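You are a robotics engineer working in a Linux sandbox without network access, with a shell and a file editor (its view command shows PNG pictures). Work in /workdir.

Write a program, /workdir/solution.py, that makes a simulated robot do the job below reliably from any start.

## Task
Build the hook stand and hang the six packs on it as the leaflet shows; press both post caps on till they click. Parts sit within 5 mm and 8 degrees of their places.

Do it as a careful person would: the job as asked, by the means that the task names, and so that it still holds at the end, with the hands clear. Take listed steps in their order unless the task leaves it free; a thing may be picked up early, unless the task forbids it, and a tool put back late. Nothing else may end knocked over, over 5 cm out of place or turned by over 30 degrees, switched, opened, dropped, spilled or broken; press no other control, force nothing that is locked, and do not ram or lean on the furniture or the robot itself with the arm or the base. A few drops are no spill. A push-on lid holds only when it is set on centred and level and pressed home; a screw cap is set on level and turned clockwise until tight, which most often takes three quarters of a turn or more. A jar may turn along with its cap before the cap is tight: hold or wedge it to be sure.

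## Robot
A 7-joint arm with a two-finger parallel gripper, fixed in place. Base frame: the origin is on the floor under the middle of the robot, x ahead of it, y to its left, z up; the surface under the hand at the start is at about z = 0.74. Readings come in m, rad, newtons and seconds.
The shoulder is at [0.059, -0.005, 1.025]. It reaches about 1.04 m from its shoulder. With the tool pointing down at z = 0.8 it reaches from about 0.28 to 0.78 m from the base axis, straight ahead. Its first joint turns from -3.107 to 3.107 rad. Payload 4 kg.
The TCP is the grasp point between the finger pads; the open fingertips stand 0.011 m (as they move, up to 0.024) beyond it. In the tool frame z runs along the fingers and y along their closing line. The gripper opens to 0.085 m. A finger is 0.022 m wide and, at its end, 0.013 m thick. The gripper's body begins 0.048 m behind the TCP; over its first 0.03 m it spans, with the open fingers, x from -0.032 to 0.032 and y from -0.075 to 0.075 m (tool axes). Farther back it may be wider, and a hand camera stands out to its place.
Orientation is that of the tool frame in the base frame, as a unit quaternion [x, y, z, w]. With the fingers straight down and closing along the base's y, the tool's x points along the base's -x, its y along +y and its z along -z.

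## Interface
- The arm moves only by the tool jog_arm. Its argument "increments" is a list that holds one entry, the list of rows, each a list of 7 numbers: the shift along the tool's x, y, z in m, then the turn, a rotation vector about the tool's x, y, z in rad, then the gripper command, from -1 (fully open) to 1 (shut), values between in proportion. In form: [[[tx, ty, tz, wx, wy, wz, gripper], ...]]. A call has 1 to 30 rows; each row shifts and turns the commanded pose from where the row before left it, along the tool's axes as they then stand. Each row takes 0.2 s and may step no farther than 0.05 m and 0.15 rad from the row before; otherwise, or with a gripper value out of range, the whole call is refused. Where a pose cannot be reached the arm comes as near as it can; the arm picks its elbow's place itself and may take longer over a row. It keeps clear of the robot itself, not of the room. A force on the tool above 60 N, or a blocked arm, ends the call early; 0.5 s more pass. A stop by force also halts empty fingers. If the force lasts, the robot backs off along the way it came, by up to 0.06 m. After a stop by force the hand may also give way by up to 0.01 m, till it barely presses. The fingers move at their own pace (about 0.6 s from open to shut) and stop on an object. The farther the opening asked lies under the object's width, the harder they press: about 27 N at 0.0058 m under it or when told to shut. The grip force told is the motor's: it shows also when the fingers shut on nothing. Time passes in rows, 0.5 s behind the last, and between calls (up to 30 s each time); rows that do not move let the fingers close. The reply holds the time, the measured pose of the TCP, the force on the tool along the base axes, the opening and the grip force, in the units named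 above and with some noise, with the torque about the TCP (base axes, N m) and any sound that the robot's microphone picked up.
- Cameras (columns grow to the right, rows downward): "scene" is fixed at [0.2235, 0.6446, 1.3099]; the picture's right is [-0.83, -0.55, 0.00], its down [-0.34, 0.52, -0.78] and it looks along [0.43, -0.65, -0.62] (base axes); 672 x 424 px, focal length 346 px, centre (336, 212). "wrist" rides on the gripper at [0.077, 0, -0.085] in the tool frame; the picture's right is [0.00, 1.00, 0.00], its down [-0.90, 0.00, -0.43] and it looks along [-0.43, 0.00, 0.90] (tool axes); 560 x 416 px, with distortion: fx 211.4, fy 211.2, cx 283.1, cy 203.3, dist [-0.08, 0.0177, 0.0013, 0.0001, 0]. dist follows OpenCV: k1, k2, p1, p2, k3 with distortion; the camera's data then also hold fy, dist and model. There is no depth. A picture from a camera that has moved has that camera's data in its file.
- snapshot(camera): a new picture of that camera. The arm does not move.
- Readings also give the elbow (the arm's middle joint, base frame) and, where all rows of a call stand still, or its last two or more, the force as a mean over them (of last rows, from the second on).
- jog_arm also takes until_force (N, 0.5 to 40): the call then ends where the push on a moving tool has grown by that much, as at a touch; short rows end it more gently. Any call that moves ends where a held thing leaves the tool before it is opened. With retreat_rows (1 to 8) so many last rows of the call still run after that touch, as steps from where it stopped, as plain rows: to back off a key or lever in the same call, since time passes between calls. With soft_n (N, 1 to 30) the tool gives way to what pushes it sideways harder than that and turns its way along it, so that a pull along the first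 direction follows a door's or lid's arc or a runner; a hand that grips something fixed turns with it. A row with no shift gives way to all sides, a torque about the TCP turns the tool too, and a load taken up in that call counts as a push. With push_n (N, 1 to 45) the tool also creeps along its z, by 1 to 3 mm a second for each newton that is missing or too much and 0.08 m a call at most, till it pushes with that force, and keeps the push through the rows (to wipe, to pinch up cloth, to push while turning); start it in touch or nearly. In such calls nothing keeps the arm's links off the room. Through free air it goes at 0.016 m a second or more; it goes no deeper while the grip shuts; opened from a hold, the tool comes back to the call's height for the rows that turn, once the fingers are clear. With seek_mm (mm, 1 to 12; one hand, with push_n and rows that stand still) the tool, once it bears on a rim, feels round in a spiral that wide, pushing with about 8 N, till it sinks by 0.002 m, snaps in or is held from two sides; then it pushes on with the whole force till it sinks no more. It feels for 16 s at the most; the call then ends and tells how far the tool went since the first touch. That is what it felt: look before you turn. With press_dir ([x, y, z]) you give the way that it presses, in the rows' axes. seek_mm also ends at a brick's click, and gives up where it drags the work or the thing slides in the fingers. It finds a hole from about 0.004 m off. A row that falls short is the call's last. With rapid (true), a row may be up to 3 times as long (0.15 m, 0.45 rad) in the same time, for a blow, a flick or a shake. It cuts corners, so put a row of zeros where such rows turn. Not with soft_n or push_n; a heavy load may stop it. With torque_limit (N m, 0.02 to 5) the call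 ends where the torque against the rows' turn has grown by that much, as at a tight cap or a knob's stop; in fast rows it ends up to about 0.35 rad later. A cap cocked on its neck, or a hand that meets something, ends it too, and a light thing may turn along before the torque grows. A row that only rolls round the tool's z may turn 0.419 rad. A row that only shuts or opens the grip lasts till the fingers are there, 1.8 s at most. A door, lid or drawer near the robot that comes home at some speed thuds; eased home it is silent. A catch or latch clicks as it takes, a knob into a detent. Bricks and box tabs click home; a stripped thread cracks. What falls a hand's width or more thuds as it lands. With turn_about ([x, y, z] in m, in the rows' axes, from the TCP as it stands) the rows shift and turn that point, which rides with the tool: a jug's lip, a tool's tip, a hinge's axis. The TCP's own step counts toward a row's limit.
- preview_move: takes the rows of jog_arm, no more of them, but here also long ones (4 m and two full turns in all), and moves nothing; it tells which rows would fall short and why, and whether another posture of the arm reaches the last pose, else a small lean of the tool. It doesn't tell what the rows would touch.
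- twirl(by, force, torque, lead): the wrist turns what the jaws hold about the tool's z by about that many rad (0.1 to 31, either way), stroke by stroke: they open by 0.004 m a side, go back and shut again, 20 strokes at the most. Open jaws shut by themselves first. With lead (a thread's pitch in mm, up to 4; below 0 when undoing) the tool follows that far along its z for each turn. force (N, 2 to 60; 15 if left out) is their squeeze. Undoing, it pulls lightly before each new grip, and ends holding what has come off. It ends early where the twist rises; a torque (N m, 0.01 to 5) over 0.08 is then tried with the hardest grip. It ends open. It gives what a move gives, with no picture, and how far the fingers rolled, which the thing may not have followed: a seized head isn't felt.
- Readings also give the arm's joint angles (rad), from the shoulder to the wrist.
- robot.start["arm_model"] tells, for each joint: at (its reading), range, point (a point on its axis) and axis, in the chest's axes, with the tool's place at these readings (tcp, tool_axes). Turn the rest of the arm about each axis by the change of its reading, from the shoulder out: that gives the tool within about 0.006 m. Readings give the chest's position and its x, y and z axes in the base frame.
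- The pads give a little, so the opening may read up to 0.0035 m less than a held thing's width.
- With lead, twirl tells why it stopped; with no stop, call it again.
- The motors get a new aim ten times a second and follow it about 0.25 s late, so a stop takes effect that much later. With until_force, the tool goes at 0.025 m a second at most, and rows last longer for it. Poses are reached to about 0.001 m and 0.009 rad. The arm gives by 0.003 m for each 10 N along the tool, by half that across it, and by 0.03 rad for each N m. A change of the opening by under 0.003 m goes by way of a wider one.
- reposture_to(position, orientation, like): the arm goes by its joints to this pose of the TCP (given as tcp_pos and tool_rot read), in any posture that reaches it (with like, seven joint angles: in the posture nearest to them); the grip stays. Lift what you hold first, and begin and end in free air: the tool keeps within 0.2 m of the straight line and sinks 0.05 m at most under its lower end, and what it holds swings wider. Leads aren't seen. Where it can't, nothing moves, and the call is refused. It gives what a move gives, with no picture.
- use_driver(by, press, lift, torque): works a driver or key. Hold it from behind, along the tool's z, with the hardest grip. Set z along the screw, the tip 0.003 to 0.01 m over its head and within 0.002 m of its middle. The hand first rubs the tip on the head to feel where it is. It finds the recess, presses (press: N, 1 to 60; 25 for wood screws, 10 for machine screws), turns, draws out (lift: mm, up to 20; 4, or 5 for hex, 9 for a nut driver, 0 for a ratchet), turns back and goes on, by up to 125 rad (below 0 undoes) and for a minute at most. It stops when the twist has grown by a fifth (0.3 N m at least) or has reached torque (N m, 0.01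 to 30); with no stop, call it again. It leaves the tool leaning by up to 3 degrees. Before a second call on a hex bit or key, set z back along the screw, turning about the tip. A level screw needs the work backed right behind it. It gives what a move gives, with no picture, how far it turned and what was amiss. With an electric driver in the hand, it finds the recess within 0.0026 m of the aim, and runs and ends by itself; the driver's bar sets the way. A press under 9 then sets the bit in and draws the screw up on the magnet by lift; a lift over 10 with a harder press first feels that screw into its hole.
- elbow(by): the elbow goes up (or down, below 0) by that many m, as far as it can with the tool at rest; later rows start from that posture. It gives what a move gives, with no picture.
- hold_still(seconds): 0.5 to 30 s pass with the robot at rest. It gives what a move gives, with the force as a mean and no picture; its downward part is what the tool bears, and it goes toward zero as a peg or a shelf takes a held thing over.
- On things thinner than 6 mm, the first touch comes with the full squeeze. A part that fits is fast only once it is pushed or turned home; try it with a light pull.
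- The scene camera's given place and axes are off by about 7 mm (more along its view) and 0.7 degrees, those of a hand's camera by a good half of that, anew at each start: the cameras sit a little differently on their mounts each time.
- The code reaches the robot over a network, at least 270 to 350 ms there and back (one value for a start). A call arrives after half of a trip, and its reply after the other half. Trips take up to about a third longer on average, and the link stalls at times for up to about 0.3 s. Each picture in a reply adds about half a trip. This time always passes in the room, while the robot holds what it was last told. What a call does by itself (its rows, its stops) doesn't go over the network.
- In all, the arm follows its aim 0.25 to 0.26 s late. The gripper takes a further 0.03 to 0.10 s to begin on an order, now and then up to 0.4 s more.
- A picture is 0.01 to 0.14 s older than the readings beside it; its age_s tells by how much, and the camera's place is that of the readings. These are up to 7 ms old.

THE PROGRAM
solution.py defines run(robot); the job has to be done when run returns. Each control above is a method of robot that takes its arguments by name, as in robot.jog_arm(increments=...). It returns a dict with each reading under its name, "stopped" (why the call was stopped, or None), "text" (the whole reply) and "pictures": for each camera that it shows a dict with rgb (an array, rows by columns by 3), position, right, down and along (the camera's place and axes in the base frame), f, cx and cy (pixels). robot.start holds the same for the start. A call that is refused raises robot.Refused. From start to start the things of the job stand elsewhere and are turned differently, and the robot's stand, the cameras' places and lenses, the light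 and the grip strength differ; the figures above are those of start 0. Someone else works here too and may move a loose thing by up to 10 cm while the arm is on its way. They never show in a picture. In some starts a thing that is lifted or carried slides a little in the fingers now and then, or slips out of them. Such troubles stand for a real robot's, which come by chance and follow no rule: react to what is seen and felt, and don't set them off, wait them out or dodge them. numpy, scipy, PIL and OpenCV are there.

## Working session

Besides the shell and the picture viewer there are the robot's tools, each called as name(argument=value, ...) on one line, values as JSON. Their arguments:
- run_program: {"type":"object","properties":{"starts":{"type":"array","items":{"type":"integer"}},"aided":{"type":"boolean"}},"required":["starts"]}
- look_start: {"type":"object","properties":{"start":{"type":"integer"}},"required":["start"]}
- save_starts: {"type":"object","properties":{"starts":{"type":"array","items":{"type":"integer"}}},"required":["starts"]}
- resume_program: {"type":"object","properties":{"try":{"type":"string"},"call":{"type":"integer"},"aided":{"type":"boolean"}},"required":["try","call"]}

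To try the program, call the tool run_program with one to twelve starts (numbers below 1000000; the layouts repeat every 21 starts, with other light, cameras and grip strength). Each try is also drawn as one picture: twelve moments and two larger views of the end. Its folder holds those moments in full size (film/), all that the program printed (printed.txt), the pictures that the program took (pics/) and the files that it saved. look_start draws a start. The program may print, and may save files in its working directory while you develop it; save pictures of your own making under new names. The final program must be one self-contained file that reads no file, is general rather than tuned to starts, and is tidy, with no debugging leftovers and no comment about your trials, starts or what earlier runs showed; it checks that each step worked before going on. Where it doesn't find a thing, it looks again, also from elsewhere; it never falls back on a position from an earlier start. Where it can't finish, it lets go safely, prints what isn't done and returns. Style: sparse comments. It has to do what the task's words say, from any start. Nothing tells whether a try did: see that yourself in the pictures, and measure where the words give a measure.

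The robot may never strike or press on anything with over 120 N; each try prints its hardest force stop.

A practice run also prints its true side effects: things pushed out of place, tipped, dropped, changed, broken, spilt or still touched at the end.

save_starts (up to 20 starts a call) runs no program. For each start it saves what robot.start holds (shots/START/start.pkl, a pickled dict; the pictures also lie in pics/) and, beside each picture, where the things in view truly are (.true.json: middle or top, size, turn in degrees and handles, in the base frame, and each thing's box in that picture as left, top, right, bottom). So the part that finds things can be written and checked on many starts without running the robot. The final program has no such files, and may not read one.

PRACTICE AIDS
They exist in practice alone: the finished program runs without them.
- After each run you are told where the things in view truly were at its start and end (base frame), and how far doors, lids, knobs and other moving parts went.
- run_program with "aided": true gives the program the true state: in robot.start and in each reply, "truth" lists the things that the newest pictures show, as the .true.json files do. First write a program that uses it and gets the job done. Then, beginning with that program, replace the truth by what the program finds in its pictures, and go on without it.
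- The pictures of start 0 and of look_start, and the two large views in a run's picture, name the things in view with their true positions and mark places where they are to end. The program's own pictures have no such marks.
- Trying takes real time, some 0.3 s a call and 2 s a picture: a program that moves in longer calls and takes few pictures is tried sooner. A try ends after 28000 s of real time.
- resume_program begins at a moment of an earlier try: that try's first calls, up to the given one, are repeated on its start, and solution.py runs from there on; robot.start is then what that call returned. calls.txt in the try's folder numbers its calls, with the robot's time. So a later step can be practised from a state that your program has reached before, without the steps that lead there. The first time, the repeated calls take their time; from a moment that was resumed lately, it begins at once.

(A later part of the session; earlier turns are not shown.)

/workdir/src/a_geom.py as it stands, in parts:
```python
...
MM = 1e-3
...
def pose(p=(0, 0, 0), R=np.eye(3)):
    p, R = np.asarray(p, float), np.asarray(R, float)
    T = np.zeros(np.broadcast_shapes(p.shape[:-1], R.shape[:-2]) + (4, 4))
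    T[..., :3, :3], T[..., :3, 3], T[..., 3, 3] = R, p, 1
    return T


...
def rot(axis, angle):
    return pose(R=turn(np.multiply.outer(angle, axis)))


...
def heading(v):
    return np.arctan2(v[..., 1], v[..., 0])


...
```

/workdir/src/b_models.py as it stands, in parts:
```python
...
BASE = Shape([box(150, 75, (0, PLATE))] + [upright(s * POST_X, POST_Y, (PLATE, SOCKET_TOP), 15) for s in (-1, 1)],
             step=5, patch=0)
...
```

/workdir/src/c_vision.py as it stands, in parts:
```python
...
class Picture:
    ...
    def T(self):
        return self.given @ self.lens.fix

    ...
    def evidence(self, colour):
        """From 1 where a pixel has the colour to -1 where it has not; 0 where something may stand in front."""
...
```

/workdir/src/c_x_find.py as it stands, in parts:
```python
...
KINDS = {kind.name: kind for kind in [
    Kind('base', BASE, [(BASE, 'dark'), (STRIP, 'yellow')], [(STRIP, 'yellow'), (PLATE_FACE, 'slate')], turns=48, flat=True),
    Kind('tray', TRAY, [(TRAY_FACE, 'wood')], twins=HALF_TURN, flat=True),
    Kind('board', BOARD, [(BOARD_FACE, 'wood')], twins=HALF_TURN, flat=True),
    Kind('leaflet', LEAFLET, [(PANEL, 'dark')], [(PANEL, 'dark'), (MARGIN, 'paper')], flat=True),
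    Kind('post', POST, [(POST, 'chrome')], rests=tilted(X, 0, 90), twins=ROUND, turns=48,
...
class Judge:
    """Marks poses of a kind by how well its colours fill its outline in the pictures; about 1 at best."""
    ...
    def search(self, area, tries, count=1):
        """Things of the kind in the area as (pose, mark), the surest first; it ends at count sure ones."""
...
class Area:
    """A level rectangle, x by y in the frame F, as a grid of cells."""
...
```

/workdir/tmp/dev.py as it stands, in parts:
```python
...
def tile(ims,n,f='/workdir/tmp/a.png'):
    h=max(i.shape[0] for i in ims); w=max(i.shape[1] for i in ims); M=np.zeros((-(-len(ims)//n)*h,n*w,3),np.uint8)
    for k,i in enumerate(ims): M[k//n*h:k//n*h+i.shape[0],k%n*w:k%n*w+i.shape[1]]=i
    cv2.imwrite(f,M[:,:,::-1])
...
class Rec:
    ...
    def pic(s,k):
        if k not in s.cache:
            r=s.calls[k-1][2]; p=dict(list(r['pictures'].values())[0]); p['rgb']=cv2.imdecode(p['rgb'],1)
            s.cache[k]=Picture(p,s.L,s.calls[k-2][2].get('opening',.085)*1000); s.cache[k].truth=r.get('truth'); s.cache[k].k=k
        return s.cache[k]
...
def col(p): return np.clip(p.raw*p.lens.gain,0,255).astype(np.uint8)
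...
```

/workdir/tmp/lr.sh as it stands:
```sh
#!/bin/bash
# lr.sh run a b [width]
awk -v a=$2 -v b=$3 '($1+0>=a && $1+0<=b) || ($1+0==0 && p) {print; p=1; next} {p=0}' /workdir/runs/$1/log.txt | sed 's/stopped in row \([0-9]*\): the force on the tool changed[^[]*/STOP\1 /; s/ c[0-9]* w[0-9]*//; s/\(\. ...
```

```bash
cd /workdir && find . -name '*.pkl' -size +1M | xargs ls -la | awk '{print $5,$9}' | sed 's/\.\///' | tr '\n' ';' | cut -c1-2500; echo; df -h . | tail -1; cat runs/014_start116/log.txt; tmp/lr.sh 014_start121 56 800 135 | grep -v "neighbour\|inspect\| site \| stand \| lean \| grip "
```

```text
10652945 data.pkl;11385904 runs/006_start3/data.pkl;11385905 runs/006_start7/data.pkl;10682823 runs/007_start0/data.pkl;9980941 runs/007_start1/data.pkl;9980935 runs/007_start10/data.pkl;10682829 runs/007_start14/data.pkl;10682810 runs/007_start15/data.pkl;8577178 runs/007_start17/data.pkl;9980941 runs/007_start18/data.pkl;10682814 runs/007_start2/data.pkl;9980945 runs/007_start20/data.pkl;9980934 runs/007_start3/data.pkl;9279051 runs/007_start5/data.pkl;10682813 runs/007_start7/data.pkl;3709377 runs/009_start15/rec.pkl;8419607 runs/010_start1/rec.pkl;23704589 runs/010_start10/rec.pkl;26044243 runs/010_start15/rec.pkl;23180034 runs/010_start21/rec.pkl;3312443 runs/011_start105/rec.pkl;3295880 runs/011_start106/rec.pkl;3340687 runs/011_start109/rec.pkl;4251948 runs/011_start111/rec.pkl;24785591 runs/011_start120/rec.pkl;3747240 runs/012_start107/rec.pkl;5481186 runs/014_start116/rec.pkl;39081085 runs/014_start117/rec.pkl;1556493 shots/0/start.pkl;1556489 shots/1/start.pkl;1556483 shots/10/start.pkl;1556489 shots/11/start.pkl;1556490 shots/12/start.pkl;1556495 shots/13/start.pkl;1556490 shots/14/start.pkl;1556488 shots/15/start.pkl;1556494 shots/16/start.pkl;1556482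 shots/17/start.pkl;1556489 shots/18/start.pkl;1556497 shots/19/start.pkl;1556484 shots/2/start.pkl;1556493 shots/20/start.pkl;1556490 shots/21/start.pkl;1556490 shots/22/start.pkl;1556482 shots/3/start.pkl;1556485 shots/4/start.pkl;1556501 shots/42/start.pkl;1556477 shots/5/start.pkl;1556484 shots/6/start.pkl;1556483 shots/7/start.pkl;1556490 shots/8/start.pkl;1556492 shots/9/start.pkl;1697759 tmp/colours.pkl;

/dev/vda        252G  1.9G   80G   3% /
4 8s c6 w0 base 0.63 
35 67s c12 w1 end 
67 187s survey 
67 187s --- a post 
75 228s plan post 0.32 0 False 46 0.16 
80 250s pick post 0 0.69 [0.8 6.7] [0.3 -0.2 0.0 -1.2 -3.9 16.4]  <err -1.4,-0.3,-0.2 t0/0>
89 268s in hand 0.84 0.84 [-0.1 0.0 -0.1 0.1 3.5 -0.0]  <err -1.7,0.3,0.6 t0/0>
93 277s in 0 True [0.6 -0.3 0.1 0.0 0.8 -0.5] [0.0 -0.2 -0.2] False 
106 302s sight post 0.43 0.39 0.59 [-1.0 -0.7 0.0 -3.0 9.9 -0.0]  <err -0.3,0.1,0.3 t1/0>
106 302s --- a post 
114 324s plan post 0.19 0 False 46 0.09 
119 342s pick post 0 0.64 [1.0 13.9] [0.5 1.2 0.7 3.5 -1.6 -37.4]  <err -0.9,0.2,0.9 t0/0>
127 357s in hand 0.92 0.92 [0.0 0.0 -0.0 0.7 1.1 -0.0]  <err -0.7,0.2,1.4 t0/0>
129 364s in 0 True [0.5 0.1 -0.6 -0.1 -0.1 3.7] [-0.6 -0.1 0.1] False 
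143 391s sight post 0.41 1.14 0.96 [-1.2 -0.3 -0.8 3.9 16.3 0.0]  <err -0.5,-0.1,-0.5 t1/0>
143 391s --- the notched bar 
151 413s plan bar 0.59 12 False 50 0.07 
156 425s pick bar 12 0.60 [0.5 2.3] [-0.1 -0.0 -0.1 3.2 -0.4 -0.4]  <err -1.2,-0.4,0.4 t0/0>
166 445s in hand 0.63 0.63 [-0.0 -0.0 0.0 1.1 -3.0 -0.9]  <err -0.4,-0.1,0.4 t0/0>
168 452s in 0 True [0.1 0.8 -0.2 1.2 -1.3 0.2] [-0.2 -0.8 0.5] False 
178 476s sight bar 0.77 0.76 0.99 [0.1 -0.5 0.2 17.2 -1.0 0.6]  <err -0.5,0.1,0.5 t1/0>
178 476s --- a post cap 
184 499s plan cap 1.44 11 False 36 0.21 
188 512s pick cap 11 0.64 [0.7 2.3] [-0.2 -0.1 -0.0 0.6 2.3 -14.7]  <err -1.9,-0.3,0.0 t0/0>
197 532s in hand 0.88 0.90 [-0.3 0.0 1.1 -0.1 -12.8 0.0]  <err -0.3,-1.0,-1.1 t1/0>
199 538s in 0 True [-0.3 0.8 1.4 -5.7 -5.1 1.3] [0.1 0.8 0.5] True 
210 559s sight cap 0.88 1.00 0.54 [0.1 -0.6 -0.7 9.1 -2.9 -0.0]  <err -0.5,-0.0,-0.4 t0/0>
210 559s --- a post cap 
217 585s plan cap 0.93 8 False 36 0.20 
221 596s pick cap 8 0.85 [0.3 6.7] [1.2 -0.3 -0.6 -7.2 -59.5 -7.6]  <err -0.2,0.2,2.0 t11/0>
229 613s in hand 0.78 0.78 [-0.0 0.0 -0.0 -0.1 -1.1 -0.0]  <err 0.3,-0.5,2.3 t0/0>
231 618s in 0 True [2.4 -1.3 1.2 9.4 16.2 4.5] [-0.7 0.9 -1.6] True 
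243 640s sight cap 0.86 1.02 0.45 [-0.3 0.2 -0.9 -6.3 -4.7 0.0]  <err -1.0,0.3,-0.6 t0/0>
243 640s --- a hook 
258 678s plan hook 1.13 10 False 58 0.50 
263 689s pick hook 10 0.61 [0.3 8.1] [-0.2 0.1 -0.1 -2.7 9.0 -1.0]  <err -0.5,0.2,-0.2 t4/4>
272 710s in hand 0.68 0.68 [-0.1 0.0 0.0 -0.1 -1.0 -0.8]  <err -0.8,0.9,-0.9 t1/0>
274 716s in 0 True [0.0 1.1 -0.0 -7.7 -2.7 1.0] [-0.1 -1.0 1.0] False 
286 739s sight hook 0.61 1.30 0.56 [0.8 -0.3 -0.2 4.7 -1.3 8.5]  <err -0.6,0.1,-1.1 t3/3>
286 739s --- a hook 
294 766s plan hook 1.49 11 False 65 0.50 
299 776s pick hook 11 0.61 [0.8 9.9] [0.5 -0.3 0.2 6.1 -14.4 -6.1]  <err 0.4,-0.1,-0.2 t4/4>
307 793s in hand 0.61 0.61 [-0.1 0.0 0.0 0.7 -1.2 0.6]  <err -0.7,0.3,-0.8 t0/1>
309 799s in 0 True [0.6 -0.7 -0.3 1.2 -2.4 2.1] [0.3 -0.5 0.7] False 
321 821s sight hook 0.53 0.46 0.21 [-0.2 -0.4 0.1 1.2 -0.1 3.5]  <err -1.0,0.0,-0.7 t3/3>
321 821s --- a hook 
329 843s plan hook 11.79 64 True 55 0.62 
334 866s pick hook 64 0.52 [0.1 39.2] [-0.7 0.2 -0.1 -1.1 64.4 6.2]  <err -2.7,0.2,2.3 t85/90>
345 902s in hand 0.55 0.55 [-0.3 0.1 -0.0 -0.7 -2.6 -0.3]  <err 0.4,-1.2,2.1 t90/95>
347 907s set down STOP6 [-4.4 0.5 -0.1 0.5 -3.3 -3.3] 
350 912s --- a hook 
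358 938s plan hook 4.35 61 False 55 0.47 
363 951s pick hook 61 0.75 [0.7 7.6] [-1.4 0.5 0.3 21.1 19.6 48.9]  <err 0.1,-1.0,0.3 t92/90>
372 976s in hand 0.73 0.73 [-0.1 0.1 -0.3 -2.4 -2.0 1.7]  <err -0.5,0.0,-1.2 t0/2>
374 982s in 0 True [0.7 -0.6 0.2 1.6 1.5 3.2] [-0.6 -0.1 1.7] False 
386 1004s sight hook 0.43 0.79 0.55 [0.1 -0.4 -0.2 3.1 0.4 9.1]  <err -1.3,1.0,-1.1 t3/3>
386 1004s --- the rear blue pack 
394 1031s plan blue 0.98 4 False 38 0.31 
399 1044s pick blue 4 0.80 [0.5 25.9] [-0.3 -0.1 0.2 -5.6 -6.3 8.9]  <err -1.0,0.3,-0.3 t0/0>
408 1064s in hand 0.57 0.59 [-1.0 0.0 0.4 0.8 -0.8 -0.4]  <err -1.5,0.1,-1.7 t0/0>
412 1074s thread False [0.6 -0.6 -0.0] [-0.1 -0.3 -1.1] 
424 1098s sight hook 0.38 1.61 0.57 [1.1 -0.7 -0.2 0.5 -4.3 9.0]  <err -0.6,-0.4,-1.0 t3/4>
424 1098s sight blue 0.69 1.31 1.98 [-0.4 1.9 -0.5 13.9 13.7 28.6]  <err -1.1,-0.2,0.5 t1/1>
424 1098s --- the rear orange pack 
440 1146s move green False 
440 1146s plan green 3.67 1 True 318 0.00 
446 1166s pick green 1 0.46 [0.4 4.6] [-0.1 -0.4 0.1 -4.2 1.8 -1.9]  <err -0.4,0.6,0.1 t0/0>
455 1194s in hand 0.48 0.48 [-0.2 -0.0 -0.1 0.4 -5.0 -0.2]  <err -1.0,0.5,0.2 t0/0>
457 1200s set down STOP9 [-0.2 0.0 -0.1 2.8 3.6 -1.8] 
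460 1204s --- the rear orange pack 
470 1232s plan orange 2.36 166 False 12 1.27 
475 1244s pick orange 166 0.74 [0.5 6.9] [0.2 -0.2 0.1 -5.3 3.0 -0.1]  <err -0.5,-0.2,0.1 t0/0>
484 1266s in hand 0.68 0.68 [-0.3 -0.0 -0.2 0.2 -2.9 0.1]  <err -0.9,-0.2,0.7 t0/0>
489 1277s thread False [0.2 0.9 0.5] [-0.1 -1.3 -0.9] 
501 1305s sight hook 0.45 0.68 0.12 [0.2 -0.5 -0.2 1.6 0.7 -1.0]  <err -0.6,-0.1,-0.2 t3/4>
501 1305s sight orange 0.76 2.46 1.33 [-0.1 2.4 -1.9 19.4 12.1 -4.0]  <err -0.8,-0.3,-1.1 t1/1>
501 1305s sight blue 0.52 2.28 2.57 [-0.9 2.1 -1.9 20.3 7.9 39.3]  <err -1.1,0.5,-1.1 t1/1>
501 1305s --- the rear green pack 
508 1325s plan green 2.15 167 False 7 0.96 
513 1336s pick green 167 0.48 [0.5 11.9] [-0.4 -0.0 -0.1 1.1 10.7 1.4]  <err -0.5,0.3,0.3 t1/0>
522 1361s in hand 0.61 0.61 [-0.1 -0.0 0.1 0.2 -10.1 0.1]  <err -1.3,-0.3,0.1 t0/0>
526 1371s thread False [-0.5 -0.1 -0.4] [-0.8 0.2 -0.8] 
540 1398s sight hook 0.58 0.71 0.56 [-0.0 -0.5 0.1 1.1 -0.1 9.7]  <err -1.0,0.3,0.0 t3/4>
540 1398s sight green 0.77 2.42 1.18 [-1.1 0.7 -2.3 18.9 6.0 -5.7]  <err -0.8,0.6,-1.2 t1/1>
540 1398s sight orange 0.81 1.86 1.46 [-1.0 2.8 -0.5 21.8 13.1 1.6]  <err -0.9,0.1,0.1 t1/1>
540 1398s --- the front blue pack 
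548 1422s plan blue 1.39 1 False 45 0.24 
552 1433s pick blue 1 0.70 [0.9 11.7] [-0.1 -0.1 0.1 2.6 6.9 5.7]  <err 0.3,0.1,0.2 t0/0>
560 1453s in hand 0.63 0.63 [-0.1 0.0 0.1 0.2 -7.0 -0.1]  <err -1.8,0.4,0.1 t0/1>
563 1460s thread False [0.8 0.5 -0.2] [-0.9 0.0 -0.6] 
575 1482s sight hook 0.49 1.21 0.63 [0.4 -0.8 0.0 3.7 -3.2 9.8]  <err -0.8,0.1,-0.0 t3/4>
575 1482s sight blue 0.54 1.21 2.90 [-2.3 1.4 -1.0 16.0 46.7 -11.5]  <err -1.7,0.6,-0.0 t3/3>
575 1482s sight blue 0.63 2.31 1.63 [-0.9 3.0 -1.5 27.6 6.6 -1.5]  <err 0.2,1.1,-0.6 t2/1>
575 1482s sight orange 0.73 1.88 1.06 [-0.7 2.0 -1.3 15.5 6.6 7.6]  <err -0.9,0.4,-0.5 t1/1>
575 1482s --- the front orange pack 
583 1507s plan orange 2.29 169 False 16 1.00 
589 1521s pick orange 169 0.72 [0.3 5.0] [0.0 0.0 0.0 3.6 -0.3 4.3]  <err -0.1,0.1,-0.0 t0/0>
599 1545s in hand 0.64 0.64 [0.1 0.0 0.1 -0.3 -0.6 0.1]  <err -1.5,0.5,-0.9 t0/1>
604 1555s thread False [0.1 0.2 -0.0] [0.0 1.3 0.0] 
617 1577s sight hook 0.36 1.04 0.83 [-0.4 -0.7 -0.3 5.8 -5.0 12.3]  <err -1.0,-0.3,-0.6 t5/5>
617 1577s sight orange 0.68 1.65 0.92 [-0.6 2.1 0.7 13.8 6.6 -4.8]  <err -0.7,-0.7,0.7 t1/1>
617 1577s sight blue 0.54 1.60 1.63 [0.4 2.6 -0.1 22.2 -17.8 0.1]  <err 0.0,0.9,1.1 t2/1>
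617 1577s sight orange 0.64 1.31 0.61 [-0.2 1.8 0.2 10.5 -2.0 -0.3]  <err -1.1,0.5,1.0 t1/1>
617 1577s sight green 0.55 1.68 1.53 [-1.5 -1.3 -1.2 -4.3 20.4 16.7]  <err -1.1,0.4,0.2 t1/1>
617 1577s sight blue 0.58 1.65 2.71 [-1.7 0.9 -1.1 -1.6 47.2 -1.5]  <err -0.4,-0.3,-0.6 t3/2>
617 1577s --- the front green pack 
624 1595s plan green 1.65 168 False 11 0.60 
629 1605s pick green 168 0.60 [0.3 4.9] [0.3 0.1 0.0 -0.3 2.3 4.6]  <err -1.7,0.2,0.0 t0/0>
640 1628s in hand 0.53 0.53 [0.0 0.0 0.2 0.2 -3.4 -0.2]  <err -1.7,0.5,0.4 t0/0>
644 1636s thread False [-0.1 0.9 -0.2] [-0.2 -0.3 -0.3] 
657 1656s sight hook 0.42 0.96 0.68 [-0.3 -0.8 0.4 9.2 2.7 7.0]  <err -1.5,0.6,-0.3 t5/5>
657 1656s sight green 0.60 3.35 1.19 [0.5 4.2 -0.2 18.3 -1.1 9.7]  <err -0.3,-0.5,0.0 t1/1>
657 1656s sight orange 0.79 2.24 0.92 [-0.2 2.7 1.2 16.1 -1.2 0.2]  <err -1.0,0.2,1.9 t1/1>
657 1656s sight green 0.61 0.73 1.41 [1.3 1.0 0.4 19.0 -14.9 -4.2]  <err -0.7,-0.5,1.7 t1/1>
657 1656s sight orange 0.77 2.41 1.85 [-0.9 3.7 0.5 30.1 0.3 -11.7]  <err -0.6,-0.4,0.3 t2/1>
657 1656s --- the header sign 
664 1672s plan sign 0.19 6 False 27 0.11 
669 1681s pick sign 6 0.95 [0.4 1.8] [0.1 1.6 -0.1 14.3 -1.0 -1.0]  <err -0.6,0.2,0.2 t1/0>
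680 1702s in hand 0.78 0.81 [-0.1 0.2 0.6 -0.4 -2.8 1.5]  <err 0.1,0.7,-1.9 t2/2>
682 1708s in 0 True [-0.1 0.3 0.9 1.0 -1.8 -1.7] [0.6 0.9 0.9] False 
693 1736s sight sign 0.75 2.14 1.69 [0.5 -0.6 0.6 29.5 -0.5 0.4]  <err -1.4,0.5,0.1 t4/4>
693 1736s sight blue 0.70 2.82 0.60 [-0.9 2.1 -2.0 5.3 5.7 7.1]  <err -0.2,0.8,-1.0 t0/1>
693 1736s sight orange 0.79 2.46 1.13 [-0.3 3.3 -0.1 18.2 7.6 1.5]  <err -0.5,-0.1,0.5 t1/1>
693 1736s sight green 0.67 1.12 1.42 [1.3 0.9 -1.0 8.8 -23.1 1.8]  <err -0.5,-0.1,0.3 t1/1>
693 1736s sight blue 0.51 1.75 3.69 [-1.5 2.8 -0.6 24.9 41.0 -43.1]  <err -0.5,-0.3,-0.5 t3/3>
693 1736s sight orange 0.91 1.51 0.56 [-0.5 1.0 0.8 -3.3 0.2 -9.2]  <err -0.6,0.4,0.6 t0/1>
693 1736s sight green 0.49 0.65 3.33 [0.0 3.5 0.1 58.1 -0.6 -2.2]  <err -3.2,1.1,0.2 t3/1>
693 1736s review 
701 1760s sight hook 0.45 1.38 0.75 [0.5 -0.5 -0.2 10.5 0.3 7.7]  <err -0.6,-0.1,-0.9 t5/6>
701 1760s sight hook 0.44 1.39 0.74 [0.5 -0.5 -0.2 10.8 0.3 7.0]  <err -0.6,-0.1,-0.9 t5/6>
701 1760s sight blue 0.73 1.20 2.24 [-0.6 1.6 -0.4 9.8 18.8 32.8]  <err -0.8,0.1,0.3 t1/1>
701 1760s sight hook 0.44 1.39 0.73 [0.5 -0.6 -0.2 10.8 0.3 6.8]  <err -0.6,-0.1,-0.9 t5/6>
701 1760s sight blue 0.74 1.40 3.14 [-1.8 2.5 -0.1 24.9 48.6 4.4]  <err -0.5,-0.3,-0.5 t3/3>
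708 1775s sight hook 0.54 1.21 0.66 [-0.3 -0.6 -0.3 11.0 -0.3 3.4]  <err -0.4,-0.4,-1.0 t5/6>
708 1775s sight hook 0.54 1.19 0.66 [-0.3 -0.6 -0.3 11.0 -0.3 3.3]  <err -0.4,-0.4,-1.0 t5/6>
708 1775s sight orange 0.75 1.31 1.53 [-0.6 2.5 -0.1 23.6 11.7 4.9]  <err -1.4,0.1,0.4 t2/1>
708 1775s sight hook 0.54 1.18 0.66 [-0.2 -0.6 -0.3 11.0 -0.4 3.4]  <err -0.4,-0.4,-1.0 t5/6>
708 1775s sight orange 0.82 1.57 1.11 [-0.4 2.3 0.5 18.3 2.6 5.6]  <err -0.1,0.4,-0.0 t1/1>
715 1793s sight hook 0.49 0.81 0.56 [-0.0 -0.1 -0.3 9.1 -0.8 3.6]  <err -0.4,0.3,-1.0 t5/6>
715 1793s sight hook 0.48 0.84 0.56 [-0.0 -0.1 -0.4 8.9 -0.7 4.1]  <err -0.3,0.3,-1.0 t5/6>
715 1793s sight green 0.73 0.64 1.82 [0.6 1.1 -0.5 24.3 -20.0 3.8]  <err -0.7,-0.0,0.0 t2/1>
715 1793s sight hook 0.48 0.85 0.57 [-0.0 -0.1 -0.4 8.9 -0.7 4.3]  <err -0.3,0.3,-1.0 t5/6>
715 1793s sight green 0.52 1.80 1.45 [-0.0 1.5 0.6 -4.8 -1.0 24.8]  <err -1.8,0.8,0.1 t0/1>
723 1818s sight sign 0.76 2.03 1.67 [0.5 -0.5 0.4 29.0 -0.3 1.8]  <err -1.5,0.6,-0.1 t4/4>
727 1827s end 
```

```bash
cd /workdir && cat > tmp/t52.py <<'E'
import sys,re,glob
for f in sorted(glob.glob(f'runs/{sys.argv[1]}_*/log.txt')):
    print('==',f.split('/')[1]); step=''
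    for l in open(f):
        l=re.sub(r' c\d+ w\d+','',l.strip())
        if ' --- ' in l: step=l.split('--- ')[1]
        if len(sys.argv)>2 and sys.argv[2] in step: break
        m=re.search(r'<err (.*?),(.*?),(.*?) t(\d+)/(\d+)',l)
        big=m and (sum(float(x)**2 for x in m.groups()[:3])>3.5**2 or abs(int(m[4])-int(m[5]))>7)
        if 'TROUBLE' in l or '!!' in l or 'Error' in l or 'no view' in l or ' seek ' in l or 'anew' in l or 'blocked' in l or ' move ' in l or big and ('in hand' in l or ' pick ' in l or ' sight ' in l): print(' ',step[-10:],'|',re.sub(r'stopped in row','ROW',l)[:140])
E
python3 tmp/t52.py 014 'cap'
```

```text
== 014_start107
== 014_start111
== 014_start113
  a post | 117 313s in hand 0.55 0.55 [-0.1 0.0 -0.0 -2.4 -5.9 -0.0]  <err 2.3,1.5,23.4 t1/4>
  a post | 122 335s !! jog_arm None ROW 3: it sank and bears again, or is held from two sides; the commanded pose is now the measured one
  a post | 122 335s seek ROW 3: it sank and bears again, or is held from two sides; the commanded pose is now the measured one 23.46 [0.400 -0.200 0.30
  a post | 127 342s in hand 0.83 0.83 [-0.008 0.008 0.003 0.129 1.421 -0.010]  <err 0.7,0.0,24.3 t0/0>
  a post | 132 366s seek None 23.44 [-1.1 -4.5 8.2] False
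  a post | 137 373s in hand 0.84 0.84 [-0.006 0.029 0.010 -1.387 1.307 -0.036]  <err 0.7,-0.0,24.0 t0/0>
  a post | 140 395s seek None 23.46 [1.6 -4.1 7.2] False
  a post | 142 398s TROUBLE the part does not go in None
  a post | 144 402s !! reposture_to thud None
  a post | 167 454s move post False
== 014_start114
== 014_start116
== 014_start117
== 014_start118
== 014_start121
== 014_start124
== 014_start125
```

```bash
cd /workdir && grep -n "!!" runs/014_start107/log.txt runs/014_start124/log.txt | cut -c1-220 | head -30
```

```text
runs/014_start107/log.txt:64:219 534s c115 w13 !! reposture_to pop the force on the tool passed its limit at 75 N (the readings are from after the stop); the commanded pose is now the measured one 
runs/014_start107/log.txt:65:221 537s c116 w13 !! reposture_to None the force on the tool passed its limit at 74 N (the readings are from after the stop); the commanded pose is now the measured one 
runs/014_start124/log.txt:64:201 479s c105 w12 !! reposture_to None the force on the tool passed its limit at 64 N (the readings are from after the stop); the commanded pose is now the measured one 
runs/014_start124/log.txt:65:203 483s c106 w12 !! reposture_to None the held thing left the tool; the commanded pose is now the measured one 
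runs/014_start124/log.txt:69:210 503s c115 w13 !! jog_arm thud None 
runs/014_start124/log.txt:92:300 724s c143 w16 !! jog_arm None stopped in row 4: the held thing left the tool; the commanded pose is now the measured one 
```

```bash
cd /workdir && grep -h " in 0 " runs/014_*/log.txt | awk '$NF=="True" || $7=="False"' | cut -d' ' -f5- | sed 's/\(\.[0-9]\)[0-9][0-9]\([] ]\)/\1\2/g' | awk '{print $3,$6,$(NF-1),$NF}' | tr '\n' ';' | cut -c1-2500; echo; grep -h " press " runs/01[0-4]_*/log.txt | cut -c1-200 | head
```

```text
False 1.0 20.3] True;False 1.5 17.9] False;False 1.3 16.2] False;False 0.7 18.2] True;False 0.8 15.0] False;False 1.1 16.2] False;False 7.3 6.4] False;False 7.3 4.9] False;False 9.0 0.5] False;False 6.9 2.8] False;False 9.2 0.7] False;False 15.2 0.6] False;False 15.6 -0.5] False;False 15.4 0.4] False;False 3.0 22.1] True;False 14.0 0.3] False;False 15.9 0.1] False;False 14.3 -0.6] False;False 15.7 0.8] False;False 15.5 0.1] False;False 15.6 -0.7] False;False 15.4 -0.9] False;False 15.5 -0.7] False;False 13.4 -0.5] False;False 15.4 -0.7] False;False 14.8 0.1] False;False 14.4 0.5] False;False 14.4 0.1] False;False 14.1 -0.2] False;False 15.0 0.8] False;False 15.2 -0.8] False;False 14.5 -0.3] False;False 14.7 0.7] False;False 15.2 -1.0] False;False 14.5 0.1] False;False 14.8 -0.4] False;False 1.0 19.2] True;False 1.0 17.8] False;False 1.3 16.8] False;False 14.1 -1.1] False;False 15.5 -0.5] False;False 15.6 -0.1] False;False 15.1 0.7] False;False 16.4 -0.3] False;False 15.9 -0.6] False;False 15.3 -0.5] False;False 15.8 -0.8] False;False 14.5 0.4] False;False 14.0 -1.1] False;False 14.3 0.1] False;False 14.6 -1.2] False;True 1.0 -0.2] True;False 1.1 20.8] True;False 15.9 0.9] False;False 17.2 0.4] False;False 15.2 0.1] False;False 14.6 0.2] False;False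 15.8 -0.8] False;False 15.4 -0.4] False;False 16.3 -0.4] False;False 15.6 0.1] False;False 15.9 -0.1] False;False 15.6 -0.3] False;False 15.2 -0.4] False;False 15.9 -0.1] False;False 14.4 -0.4] False;False 15.7 -0.3] False;False 17.0 -0.1] False;False 14.9 0.7] False;False 15.5 0.0] False;False 15.7 -0.2] False;False 14.6 0.7] False;False 14.4 0.3] False;False 16.4 0.2] False;False 15.0 0.0] False;False 15.3 -0.2] False;False 14.0 -0.2] False;False 15.6 0.5] False;False 3.4 15.0] True;False 15.5 -0.1] False;False 16.3 0.2] False;False 14.2 -1.3] False;False 15.5 -0.3] False;False 15.6 -0.5] False;False 14.7 -0.9] False;False 15.4 -0.9] False;False 16.1 0.2] False;False 15.0 0.2] False;False 14.8 -0.5] False;False 14.9 0.7] False;False 14.8 0.7] False;False 15.4 -0.7] False;False 15.6 -0.2] False;False 14.9 -0.6] False;False 15.0 -0.6] False;False 16.0 -0.5] False;False 15.6 -0.6] False;True 1.4 0.5] True;True 1.2 -1.6] True;False 1.3 17.0] True;False 1.2 15.8] False;False 1.6 14.7] False;False 14.9 -0.1] False;False 15.3 0.3] False;False 14.4 -0.5] False;False 16.3 0.0] False;False 15.7 -0.4] False;False 15.7 0.3] False;False 14.3 1.2] False;False 16.1 0.3] False;False 15.9 -0.6] False;False 14.3 0.0] False;Fals
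```

```bash
cd /workdir && cat src/c_x_find.py
```

```text
# ---------------------------------------------------------------- finding things

def tilted(axis, *degrees):
    return [rot(axis, d * DEG) for d in degrees]


class Kind:
    """A sort of thing: its body, its outlines and coloured areas, and the ways in which it may rest."""

    def __init__(self, name, body, edges, areas=None, rests=(np.eye(4),), twins=(), turns=24, flat=False, spots=None):
        self.name, self.body, self.edges, self.rests, self.flat = name, body, edges, rests, flat
        self.twins = np.array([np.eye(4), *twins])
        self.some_twins = self.twins[::len(self.twins) // 8 or 1]
        self.areas = []
        for shape, colour in areas or edges:
            shown = np.nonzero(shape.tint > 0)[0]
            some = shown[::len(shown) // 130 + 1]
            self.areas.append((shape.skin[some], shape.skin_area[some] * shape.tint[some, None] * len(shown) / len(some), colour))
        self.resting = self._resting(rests, turns)
        arms = np.linalg.norm(np.cross((body.corners - body.centre)[:, None], np.eye(3)), axis=2).max(0)
        size = np.ptp(body.corners, axis=0)
        self.length = np.eye(3)[size.argmax()] * (size.max() > 1.8 * np.median(size))
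        self.loose = (8, 8, 0.1, 0.02, 0.02, 3) if flat else (4, 4, 4, *np.clip(6 * MM / arms / DEG, 2, 12))
        self.spots = self.areas[0][0][::len(self.areas[0][0]) // 20 + 1] if spots is None else np.array(spots) * MM

    def aligned(self, T, like):
        """Of the poses that look the same as T, the one nearest to like."""
        if len(self.twins) > 2:
            return pose(T[:3, 3], axes_from(T[:3, 2], like[:3, 0]))
        return min((T @ twin for twin in self.twins), key=lambda A: apart(A, like)[1])

    def off(self, T, goal):
        """How far the middle of the thing at T is from the goal, and how far it is turned."""
        middle = pose(self.body.centre)
        return apart(self.aligned(T, goal) @ middle, goal @ middle)

    def overlaps(self, A, B):
        return np.mean(self.body.depth(apply(inv(B) @ A, shape_cloud(self.body).points.reshape(-1, 3))).min(1) < 2 * MM) > 0.25

    def _resting(self, rests, turns):
        poses, ways = [], []
        for (way, rest), lift in itertools.product(enumerate(rests), (0,) if self.flat else (0, 8 * MM)):
            alike = sum(abs((rest @ twin @ inv(rest))[2, 2] - 1) < 1e-6 for twin in self.twins)
            for k in range(-(-turns // alike)):
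                T = rot(Z, k * 2 * np.pi / turns) @ rest @ pose(-self.body.centre)
                T[2, 3] += lift - apply(T, self.body.corners)[:, 2].min()
                poses.append(T), ways.append(way)
        return np.array(poses), np.array(ways)


HALF_TURN = [rot(Z, np.pi)]
ROUND = tilted(Z, *range(15, 360, 15))
KINDS = {kind.name: kind for kind in [
    Kind('base', BASE, [(BASE, 'dark'), (STRIP, 'yellow')], [(STRIP, 'yellow'), (PLATE_FACE, 'slate')], turns=48, flat=True),
    Kind('tray', TRAY, [(TRAY_FACE, 'wood')], twins=HALF_TURN, flat=True),
    Kind('board', BOARD, [(BOARD_FACE, 'wood')], twins=HALF_TURN, flat=True),
    Kind('leaflet', LEAFLET, [(PANEL, 'dark')], [(PANEL, 'dark'), (MARGIN, 'paper')], flat=True),
    Kind('post', POST, [(POST, 'chrome')], rests=tilted(X, 0, 90), twins=ROUND, turns=48,
         spots=[(0, 0, z) for z in range(5, 190, 12)]),
    Kind('bar', BAR, [(BAR, 'dark')], rests=tilted(X, 0, 90, 180), twins=HALF_TURN, turns=72,
         spots=[(x, 0, z) for x in np.linspace(-128, 128, 11) for z in (8, 20)]),
    Kind('cap', CAP, [(CAP, 'red')], rests=tilted(X, 0, 90, 180), twins=ROUND, turns=8),
    Kind('hook', HOOK, [(HOOK, 'chrome')], rests=[rot(X, 0.06)] + tilted(Y, 90, -90), turns=48,
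         spots=[ROD[0] + s * (ROD[1] - ROD[0]) for s in np.linspace(0.1, 1, 11)] + [(ROD[1] + ROD[2]) / 2]
         + [(x, 0, z) for x in (-5, 5) for z in (22, 36)]),
    Kind('sign', SIGN, [(SIGN_FACE, 'yellow')], None, tilted(X, 0, 90), HALF_TURN, 36),
    *[Kind(colour, PACK, [(PACK, colour)], [(PACK, colour), (PRINT, colour + ' print')],
           tilted(X, 0, 25, 50, 85) + tilted(Y, 90), HALF_TURN, 16)
      for colour in ('blue', 'orange', 'green')]]}


class Judge:
    """Marks poses of a kind by how well its colours fill its outline in the pictures; about 1 at best."""

    def __init__(self, kind, pics, others, floors=()):
        self.kind, self.pics, self.others, self.floors = kind, pics, others, floors
        self.images = {}

    def image(self, pic, colour):
        if (pic, colour) not in self.images:
            self.images[pic, colour] = pic.evidence(colour) * blank_out(pic, self.others)
        return self.images[pic, colour]

    def cover(self, poses, pics):
        score, whole, centre = np.zeros(len(poses)), 0.0, self.kind.body.centre
        for (points, areas, colour), pic in itertools.product(self.kind.areas, pics):
            rel = inv(pic.T) @ poses
            eye = inv(rel)[:, :3, 3] - centre
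            shown = np.maximum(eye @ areas.T - (areas * (points - centre)).sum(1), 0) / (eye ** 2).sum(1, keepdims=True)
            uv = pic.project(*np.swapaxes(rel[:, :3].astype(np.float32) @ np.c_[points, np.ones(len(points))].T.astype(np.float32), 0, 1))
            score += (shown * pic.sample(self.image(pic, colour), uv)).sum(1)
            whole += shown[0] @ (0.05 + pic.sample(np.abs(self.image(pic, colour)), uv[0]))
        return score / whole

    def polish(self, T, pics, spread=1.0):
        """Jiggles the pose T towards the best cover."""
        body, loose = self.kind.body, not self.kind.flat
        shift, spin = max(6 * MM, 0.09 * body.radius), np.clip(0.012 / body.radius, 0.08, 0.22)
        sigma = np.array([shift, shift, 5 * MM * loose, spin * loose, spin * loose, spin]) * spread
        T = T @ pose(body.centre)
        for _ in range(7):
            x = RANDOM.normal(size=(80, 6)) * sigma
            x[0] = 0
            poses = pose(T[:3, 3] + x[:, :3], turn(x[:, 3:]) @ T[:3, :3]) @ pose(-body.centre)
            sunk = np.maximum(TABLE - 1 * MM - (poses[:, 2, :3] @ body.corners.T).min(1) - poses[:, 2, 3], 0)
            poses[:, 2, 3] += sunk
            x[:, 2] += sunk
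            best = x[np.argsort(-self.cover(poses, pics))[:8]]
            step = best.mean(0)
            T = pose(T[:3, 3] + step[:3], turn(step[3:]) @ T[:3, :3])
            sigma = (0.35 * sigma + 0.5 * np.sqrt(best.var(0) + 0.5 * step ** 2)) * (sigma > 0)
        return T @ pose(-body.centre)

    def ground(self, T):
        """The low corners of the thing at T, and how far they are above what lies under them."""
        points = apply(T, self.kind.body.corners)
        gaps = points[:, 2] - TABLE
        for shape, F in self.floors:
            gaps = np.minimum(gaps, (np.abs(apply(inv(F), points)) - shape.solids[0].corners.max(0)).max(1))
        return points[gaps < 15 * MM], gaps[gaps < 15 * MM]

    def fit(self, T, pics, reach=0, loose=None, pivot=None):
        kind = self.kind
        frame = T @ pose(kind.body.centre if pivot is None else pivot)
        return fit(kind.edges, T, pics, loose or kind.loose, frame, self.others, None if kind.flat else self.ground, reach)

    def mark(self, T, share, pics):
        """From 0 to 1. A standing post mirrors the bench, so its colour tells nothing; few things lie upside down."""
        if not share or self.kind.name == 'post' and T[2, 2] > 0.9:
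            return 0.7 * share
        return share * soft(self.cover(T[None], pics)[0], 0.2, 1.1) * (0.85 if T[2, 2] < -0.7 else 1)

    def trim(self, T, pics, **options):
        """The pose that the edges give near T, and its mark."""
        found = [self.fit(T, pics, reach, **options) for reach in (0, 10)]
        return max(((T, self.mark(T, share, pics)) for T, share in found), key=lambda f: f[1])

    def near(self, point, yaw=np.eye(4), ways=3):
        """The best pose of a thing that rests on about that point in whatever way, and its mark."""
        pics = facing(self.pics, point + Z * 0.02, 5)
        if not pics:
            return pose(point), 0.0
        poses, rests = self.kind.resting
        shifts = np.r_[[0 * X], rot(Z, np.arange(6) * np.pi / 3)[:, :3, 0], 2 * rot(Z, np.arange(6) * np.pi / 3 + 0.5)[:, :3, 0]]
        shifts = shifts[:max(1, 2000 // len(poses))] * 0.16 * self.kind.body.radius
        poses = pose((shifts + point)[:, None]) @ yaw @ poses
        poses, rests = poses.reshape(-1, 4, 4), np.tile(rests, len(shifts))
        cover = self.cover(poses, pics)
        if cover.max() < -0.25:
            return poses[0], 0.0
        order = np.argsort(-cover)
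        firsts = order[np.sort(np.unique(rests[order], return_index=True)[1])[:ways]]
        poses = np.array([self.polish(T, pics) for T in poses[firsts[cover[firsts] >= cover.max() - 0.25]]])
        cover = self.cover(poses, pics)
        found = max((self.trim(T, pics) for T in poses[cover >= cover.max() - 0.12]), key=lambda f: f[1])
        slides = found[0] @ pose(np.outer([0, *range(-30, 31, 5)], self.kind.length) * MM)
        k = self.cover(slides, pics).argmax()
        return max(found, self.trim(slides[k], pics), key=lambda f: f[1]) if k else found

    def spots(self, area, count):
        """Places in the area where the kind's colour shows, the likeliest first."""
        kind = self.kind
        images = [self.image(pic, kind.areas[0][2]) for pic in self.pics]
        levels, rim = {}, int(kind.body.radius / area.cell) + 2
        best = np.full(area.size, -np.inf, np.float32)
        for T in kind.resting[0]:
            total = np.zeros(area.size, np.float32)
            for x, y, z in apply(T, kind.spots):
                h, i, j = np.abs(HEIGHTS - z).argmin(), rim + round(x / area.cell), rim + round(y / area.cell)
                if h not in levels:
                    levels[h] = np.pad(cv2.GaussianBlur(area.level(HEIGHTS[h], self.pics, images), (0, 0), 0.7), rim,
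                                       constant_values=-0.5)
                total += levels[h][i:i + area.size[0], j:j + area.size[1]]
            np.maximum(best, total / len(kind.spots), out=best)
        best = cv2.GaussianBlur(best, (0, 0), 0.06 * kind.body.radius / area.cell) if kind.areas[0][2] != 'chrome' else best
        reach = int(np.clip(kind.body.radius * 0.4, 0.01, 0.03) / area.cell)
        peaks = np.argwhere((best == ndimage.maximum_filter(best, 2 * reach + 1)) & (best > -0.65))
        return [area.point(i, j) for i, j in peaks[np.argsort(-best[tuple(peaks.T)])[:count]]]

    def search(self, area, tries, count=1):
        """Things of the kind in the area as (pose, mark), the surest first; it ends at count sure ones."""
        found, kept = [], []
        for point in self.spots(area, tries):
            found.append(self.near(point, pose(R=area.F[:3, :3])))
            kept = []
            for T, mark in sorted(found, key=lambda f: -f[1]):
                if area.holds(apply(T, self.kind.body.centre)) and not any(self.kind.overlaps(T, other) for other, _ in kept):
                    kept.append((T, mark))
            if sum(mark > 0.45 for _, mark in kept) >= count:
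                break
        return kept


def blank_out(pic, things):
    """0 where the things (shape, pose) show in the picture, 1 elsewhere."""
    mask = np.ones(pic.raw.shape[:2], np.float32)
    for shape, T in things:
        for solid in shape.solids:
            uv = pic.pixels(apply(T, solid.outline))
            uv = uv[np.abs(uv).max(1) < 2000]
            if len(uv) > 2:
                outline = cv2.convexHull(uv.round().astype(np.int32))
                cv2.fillConvexPoly(mask, outline, 0)
                cv2.polylines(mask, [outline], True, 0, 2)
    return mask


class Area:
    """A level rectangle, x by y in the frame F, as a grid of cells."""

    def __init__(self, F, x, y, cell=3 * MM):
        self.F, self.cell, (self.corner, self.far) = F, cell, np.array([x, y]).T
        self.size = tuple(int(np.ceil((b - a) / cell / 8)) * 8 for a, b in (x, y))

    def holds(self, point):
        p = apply(inv(self.F), point)[:2]
        return bool(((p > self.corner) & (p < self.far)).all())

    def point(self, i, j, height=0.0):
        x, y, z = np.broadcast_arrays(self.corner[0] + i * self.cell, self.corner[1] + j * self.cell, height)
        return np.stack([x, y, z], -1) @ self.F[:3, :3].T + self.F[:3, 3]

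    def points(self, every):
        return self.point(*np.mgrid[:self.size[0]:every, :self.size[1]:every].reshape(2, -1))

    def level(self, height, pics, images):
        """The mean of what the images show at that height over each cell; near pictures count more."""
        total, weight = 0.0, 0.5
        coarse = self.point(*np.mgrid[-4.5:self.size[0] + 4:8, -4.5:self.size[1] + 4:8], height)
        for pic, image in zip(pics, images):
            near = 1 / np.linalg.norm(coarse - pic.T[:3, 3], axis=2, keepdims=True)
            maps = cv2.resize(np.dstack([pic.pixels(coarse), near]).astype(np.float32), None, fx=8, fy=8)[8:-8, 8:-8]
            uv = np.ascontiguousarray(maps[..., :2])
            total = total + maps[..., 2] * cv2.remap(image, uv, None, cv2.INTER_LINEAR)
            weight = weight + maps[..., 2] * cv2.remap(pic.clear, uv, None, cv2.INTER_LINEAR)
        return total / weight


HEIGHTS = np.array([4, 9, 14, 20, 27, 36, 47, 60, 75, 92, 120, 160, 210]) * MM


def facing(pics, point, count):
    """The nearest few pictures that show the point."""
    around = point + 0.03 * np.array([0 * X, X, -X, Y, -Y, Z, 2 * Z])
    worth = [pic.sample(pic.clear, pic.pixels(around)).mean() ** 2 / np.linalg.norm(pic.T[:3, 3] - point) for pic in pics]
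    return [pics[k] for k in np.argsort(worth)[::-1][:count] if worth[k] > 0.3]
```

```bash
cd /workdir && export OMP_NUM_THREADS=1 OPENBLAS_NUM_THREADS=1 && cat > tmp/t53.py <<'E'
exec(open('tmp/dev.py').read())
R=Rec('014_start116')
P=[R.pic(k) for k in R.snaps]; print(len(P),R.L.gain)
e=R.events[-1]; S=e['stand']; base=S[:3,3]; print(base,e['tray'] is not None and e['tray'][:3,3],e['board'] is not None and e['board'][:3,3])
radial = pose(base) @ rot(Z, heading(base))
f=Judge(KINDS['tray'], P, [(BASE,S)]).search(Area(radial, (-0.25, 0.35), (0.15, 0.45), 8 * MM), 2)
print([(T[:3,3],m) for T,m in f])
if e['tray'] is not None:
    f=Judge(KINDS['board'], P, [(BASE,S)]).search(Area(e['tray'], (-0.15, 0.15), (-0.75, -0.45), 8 * MM), 2)
    print([(T[:3,3],m) for T,m in f])
ims=[]
for p in P[1:4]:
    ims.append(col(p)); 
for p in P[1:4]:
    ims.append(np.dstack([(np.clip(p.evidence('wood'),-1,1)*127+128).astype(np.uint8)]*3))
tile(ims,3)
E
python3 tmp/t53.py; sed -n 1,135p src/c_vision.py
```

```text
11 [1.23  1.201 1.214]
[0.601 0.132 0.74 ] False False
[(array([0.53 , 0.421, 0.74 ]), np.float64(0.28901346068071554))]

# ---------------------------------------------------------------- pictures

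def soft(x, edge, width):
    return np.clip((x - edge) / width + 0.5, 0, 1)


# For each colour: a plain contrast that falls at its border, and how surely a pixel has it.
CONTRAST = {
    'blue': lambda r, g, b: b - r,
    'green': lambda r, g, b: g - (r + r + b) / 3,
    'orange': lambda r, g, b: r - g,
    'red': lambda r, g, b: r - g,
    'yellow': lambda r, g, b: (g - b) * 0.8,
    'dark': lambda r, g, b: -(r + g) / 2,
    'wood': lambda r, g, b: (r - b) - 0.25 * r,
}
MATCH = {
    'blue': lambda r, g, b: soft((b - r) / (b + 15), 0.27, 0.2) * soft((b - g) / (b + 15), 0.15, 0.15),
    'green': lambda r, g, b: soft((g - np.maximum(r, b)) / (g + 15), 0.15, 0.16),
    'orange': lambda r, g, b: soft((r - g - 0.6 * (g - b)) / (r + 15), 0.135, 0.08) * soft((g - b) / (r + 15), 0.12, 0.08),
    'blue print': lambda r, g, b: soft((b - r) / (b + 15), 0.12, 0.12),
    'green print': lambda r, g, b: soft((g - r) / (g + 15), 0.04, 0.08) * soft((g - b) / (g + 15), 0.05, 0.06),
    'orange print': lambda r, g, b: soft((r - g) / (r + 15), 0.16, 0.1) * soft((r - g) / (np.abs(r - b) + 4), 0.5, 0.08),
    'red': lambda r, g, b: soft((r - g) / (r + 15), 0.42, 0.2) * (1 - soft((g - b) / (r + 15), 0.14, 0.08)),
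    'yellow': lambda r, g, b: soft((g - b - 1.5 * np.maximum(r - g, 0)) / (g + 15), 0.27, 0.12)
    * soft((r - g + 0.2 * (g - b)) / (g + 15), -0.05, 0.06),
    'dark': lambda r, g, b: (1 - soft(r, 95, 40)) * (1 - soft(np.abs(r - b) + np.abs(r - g), 42, 20)),
    'slate': lambda r, g, b: (1 - soft(r, 140, 40)) * (1 - soft(np.abs(r - b) + np.abs(r - g), 18, 14)),
    'wood': lambda r, g, b: soft((r - b) / (r + 10), 0.3, 0.12) * (1 - soft(np.abs((r - g) / (r + 10) - 0.21), 0.15, 0.06)),
    'paper': lambda r, g, b: soft(b / (r + 1), 0.89, 0.05) * soft(g, 95, 40),
}
VIVID = ('blue', 'green', 'orange', 'red', 'yellow')
HANDS = {}
RANDOM = np.random.default_rng(0)


def hand_shape(opening):
    key = int(round(opening))
    if key not in HANDS:
        HANDS[key] = Shape(hand_solids(key), step=0, patch=0)
    return HANDS[key]


class Lens:
    """What is learnt about the hand camera: how it really sits, its colour gains and what the fingers hide."""

    def __init__(self):
        self.fix, self.gain, self.hidden = np.eye(4), np.ones(3, np.float32), {}


class Picture:
    def __init__(self, data, lens, opening=85.0):
        self.raw, self.lens, self.opening = np.ascontiguousarray(data['rgb'], np.uint8), lens, opening
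        self.given = pose(data['position'], axes_from(data['along'], np.array(data['right'])))
        self.focal = np.array([data['f'], data.get('fy', data['f'])])
        self.middle = np.array([data['cx'], data['cy']])
        self.dist = np.array(data.get('dist', np.zeros(5)), float)

    @property
    def T(self):
        return self.given @ self.lens.fix

    @property
    def tool(self):
        return self.given @ inv(MOUNT)

    def channels(self, blur):
        return cv2.split(cv2.GaussianBlur(self.raw * self.lens.gain, (0, 0), blur))

    @functools.lru_cache(24)
    def contrast(self, colour):
        rgb = self.raw * self.lens.gain
        return CONTRAST[colour](*cv2.split(rgb)) if colour else rgb

    @functools.lru_cache(30)
    def matches(self):
        rgb = self.channels(0.6)
        return {colour: np.uint8(255 * match(*rgb)) for colour, match in MATCH.items()}

    def match(self, *colours):
        return np.maximum.reduce([self.matches()[colour] for colour in colours]) / np.float32(255)

    def chrome(self):
        """Bare metal mirrors the ceiling, so it shows as narrow streaks that are bluer than the bench."""
        r, g, b = self.channels(0.7)
        blue = (b + 8) / (0.6 * r + 0.4 * g + 8)
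        width = int(np.clip(self.focal[0] * 0.011 / (self.T[2, 3] - TABLE), 4, 20)) * 2 + 1
        around, dim = (cv2.morphologyEx(v, cv2.MORPH_OPEN, np.ones((width, width), np.uint8)) for v in (blue, g))
        on_bench = soft(blue - around, 0.03 + 0.3 * np.maximum(0.86 - around, 0), 0.04) * soft(blue, 0.72, 0.1)
        return np.maximum(on_bench * soft(g, 95, 30), soft(g / (dim + 10), 1.45, 0.3) * soft(blue, 0.92, 0.06) * soft(g, 85, 30))

    def evidence(self, colour):
        """From 1 where a pixel has the colour to -1 where it has not; 0 where something may stand in front."""
        match = self.chrome() if colour == 'chrome' else self.match(colour)
        own = colour.split()[0]
        if own != colour:
            width = int(np.clip(self.focal[0] * 0.012 / (self.T[2, 3] - TABLE - 0.03), 3, 30)) * 2 + 1
            match = np.maximum(cv2.morphologyEx(match, cv2.MORPH_CLOSE, np.ones((width, width), np.uint8)), 0.4 * self.match('paper'))
        front = self.match(*[c for c in VIVID + ('dark',) * (own in ('wood', 'paper')) if c != own])
        front = cv2.dilate(front, np.ones((3, 3))) * (1 - match * (colour in VIVID))
        return (2 * match - 1) * self.clear * (1 - front)

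    def pixels(self, points):
        T = self.T
        return self.project(*np.moveaxis((points - T[:3, 3]) @ T[:3, :3], -1, 0))

    def project(self, x, y, z):
        scale = 1 / np.maximum(z, 1e-3)
        x, y = x * scale, y * scale
        rr = np.minimum(x * x + y * y, 9)
        k1, k2, p1, p2, k3, fx, fy, cx, cy = np.r_[self.dist, self.focal, self.middle].tolist()
        gain = 1 + rr * (k1 + rr * (k2 + rr * k3)) + 2 * (p1 * y + p2 * x)
        uv = np.stack([(x * gain + p2 * rr) * fx + cx, (y * gain + p1 * rr) * fy + cy], -1)
        uv[rr >= 9] = -1e4
        return uv

    def rays(self, uv):
        flat = cv2.undistortPointsIter((np.reshape(uv, (-1, 1, 2)) - self.middle) / self.focal, np.eye(3), self.dist,
                                       None, None, (3, 20, 1e-8))[:, 0]
        return unit(np.c_[flat, np.ones(len(flat))])

    @staticmethod
    def sample(image, uv, outside=0.0):
        flat = uv.reshape(-1, 2).astype(np.float32)
        grid = np.resize(flat, (-(-len(flat) // 1024), 1024, 2))
        out = cv2.remap(image, grid, None, cv2.INTER_LINEAR, borderValue=(outside,) * 3)
        return out.reshape((-1,) + image.shape[2:])[:len(flat)].reshape(uv.shape[:-1] + image.shape[2:])

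    @property
    def clear(self):
        """1 where the hand does not hide the room."""
        key = round(self.opening / 2) * 2
        if key not in self.lens.hidden:
            h, w = self.raw.shape[:2]
```

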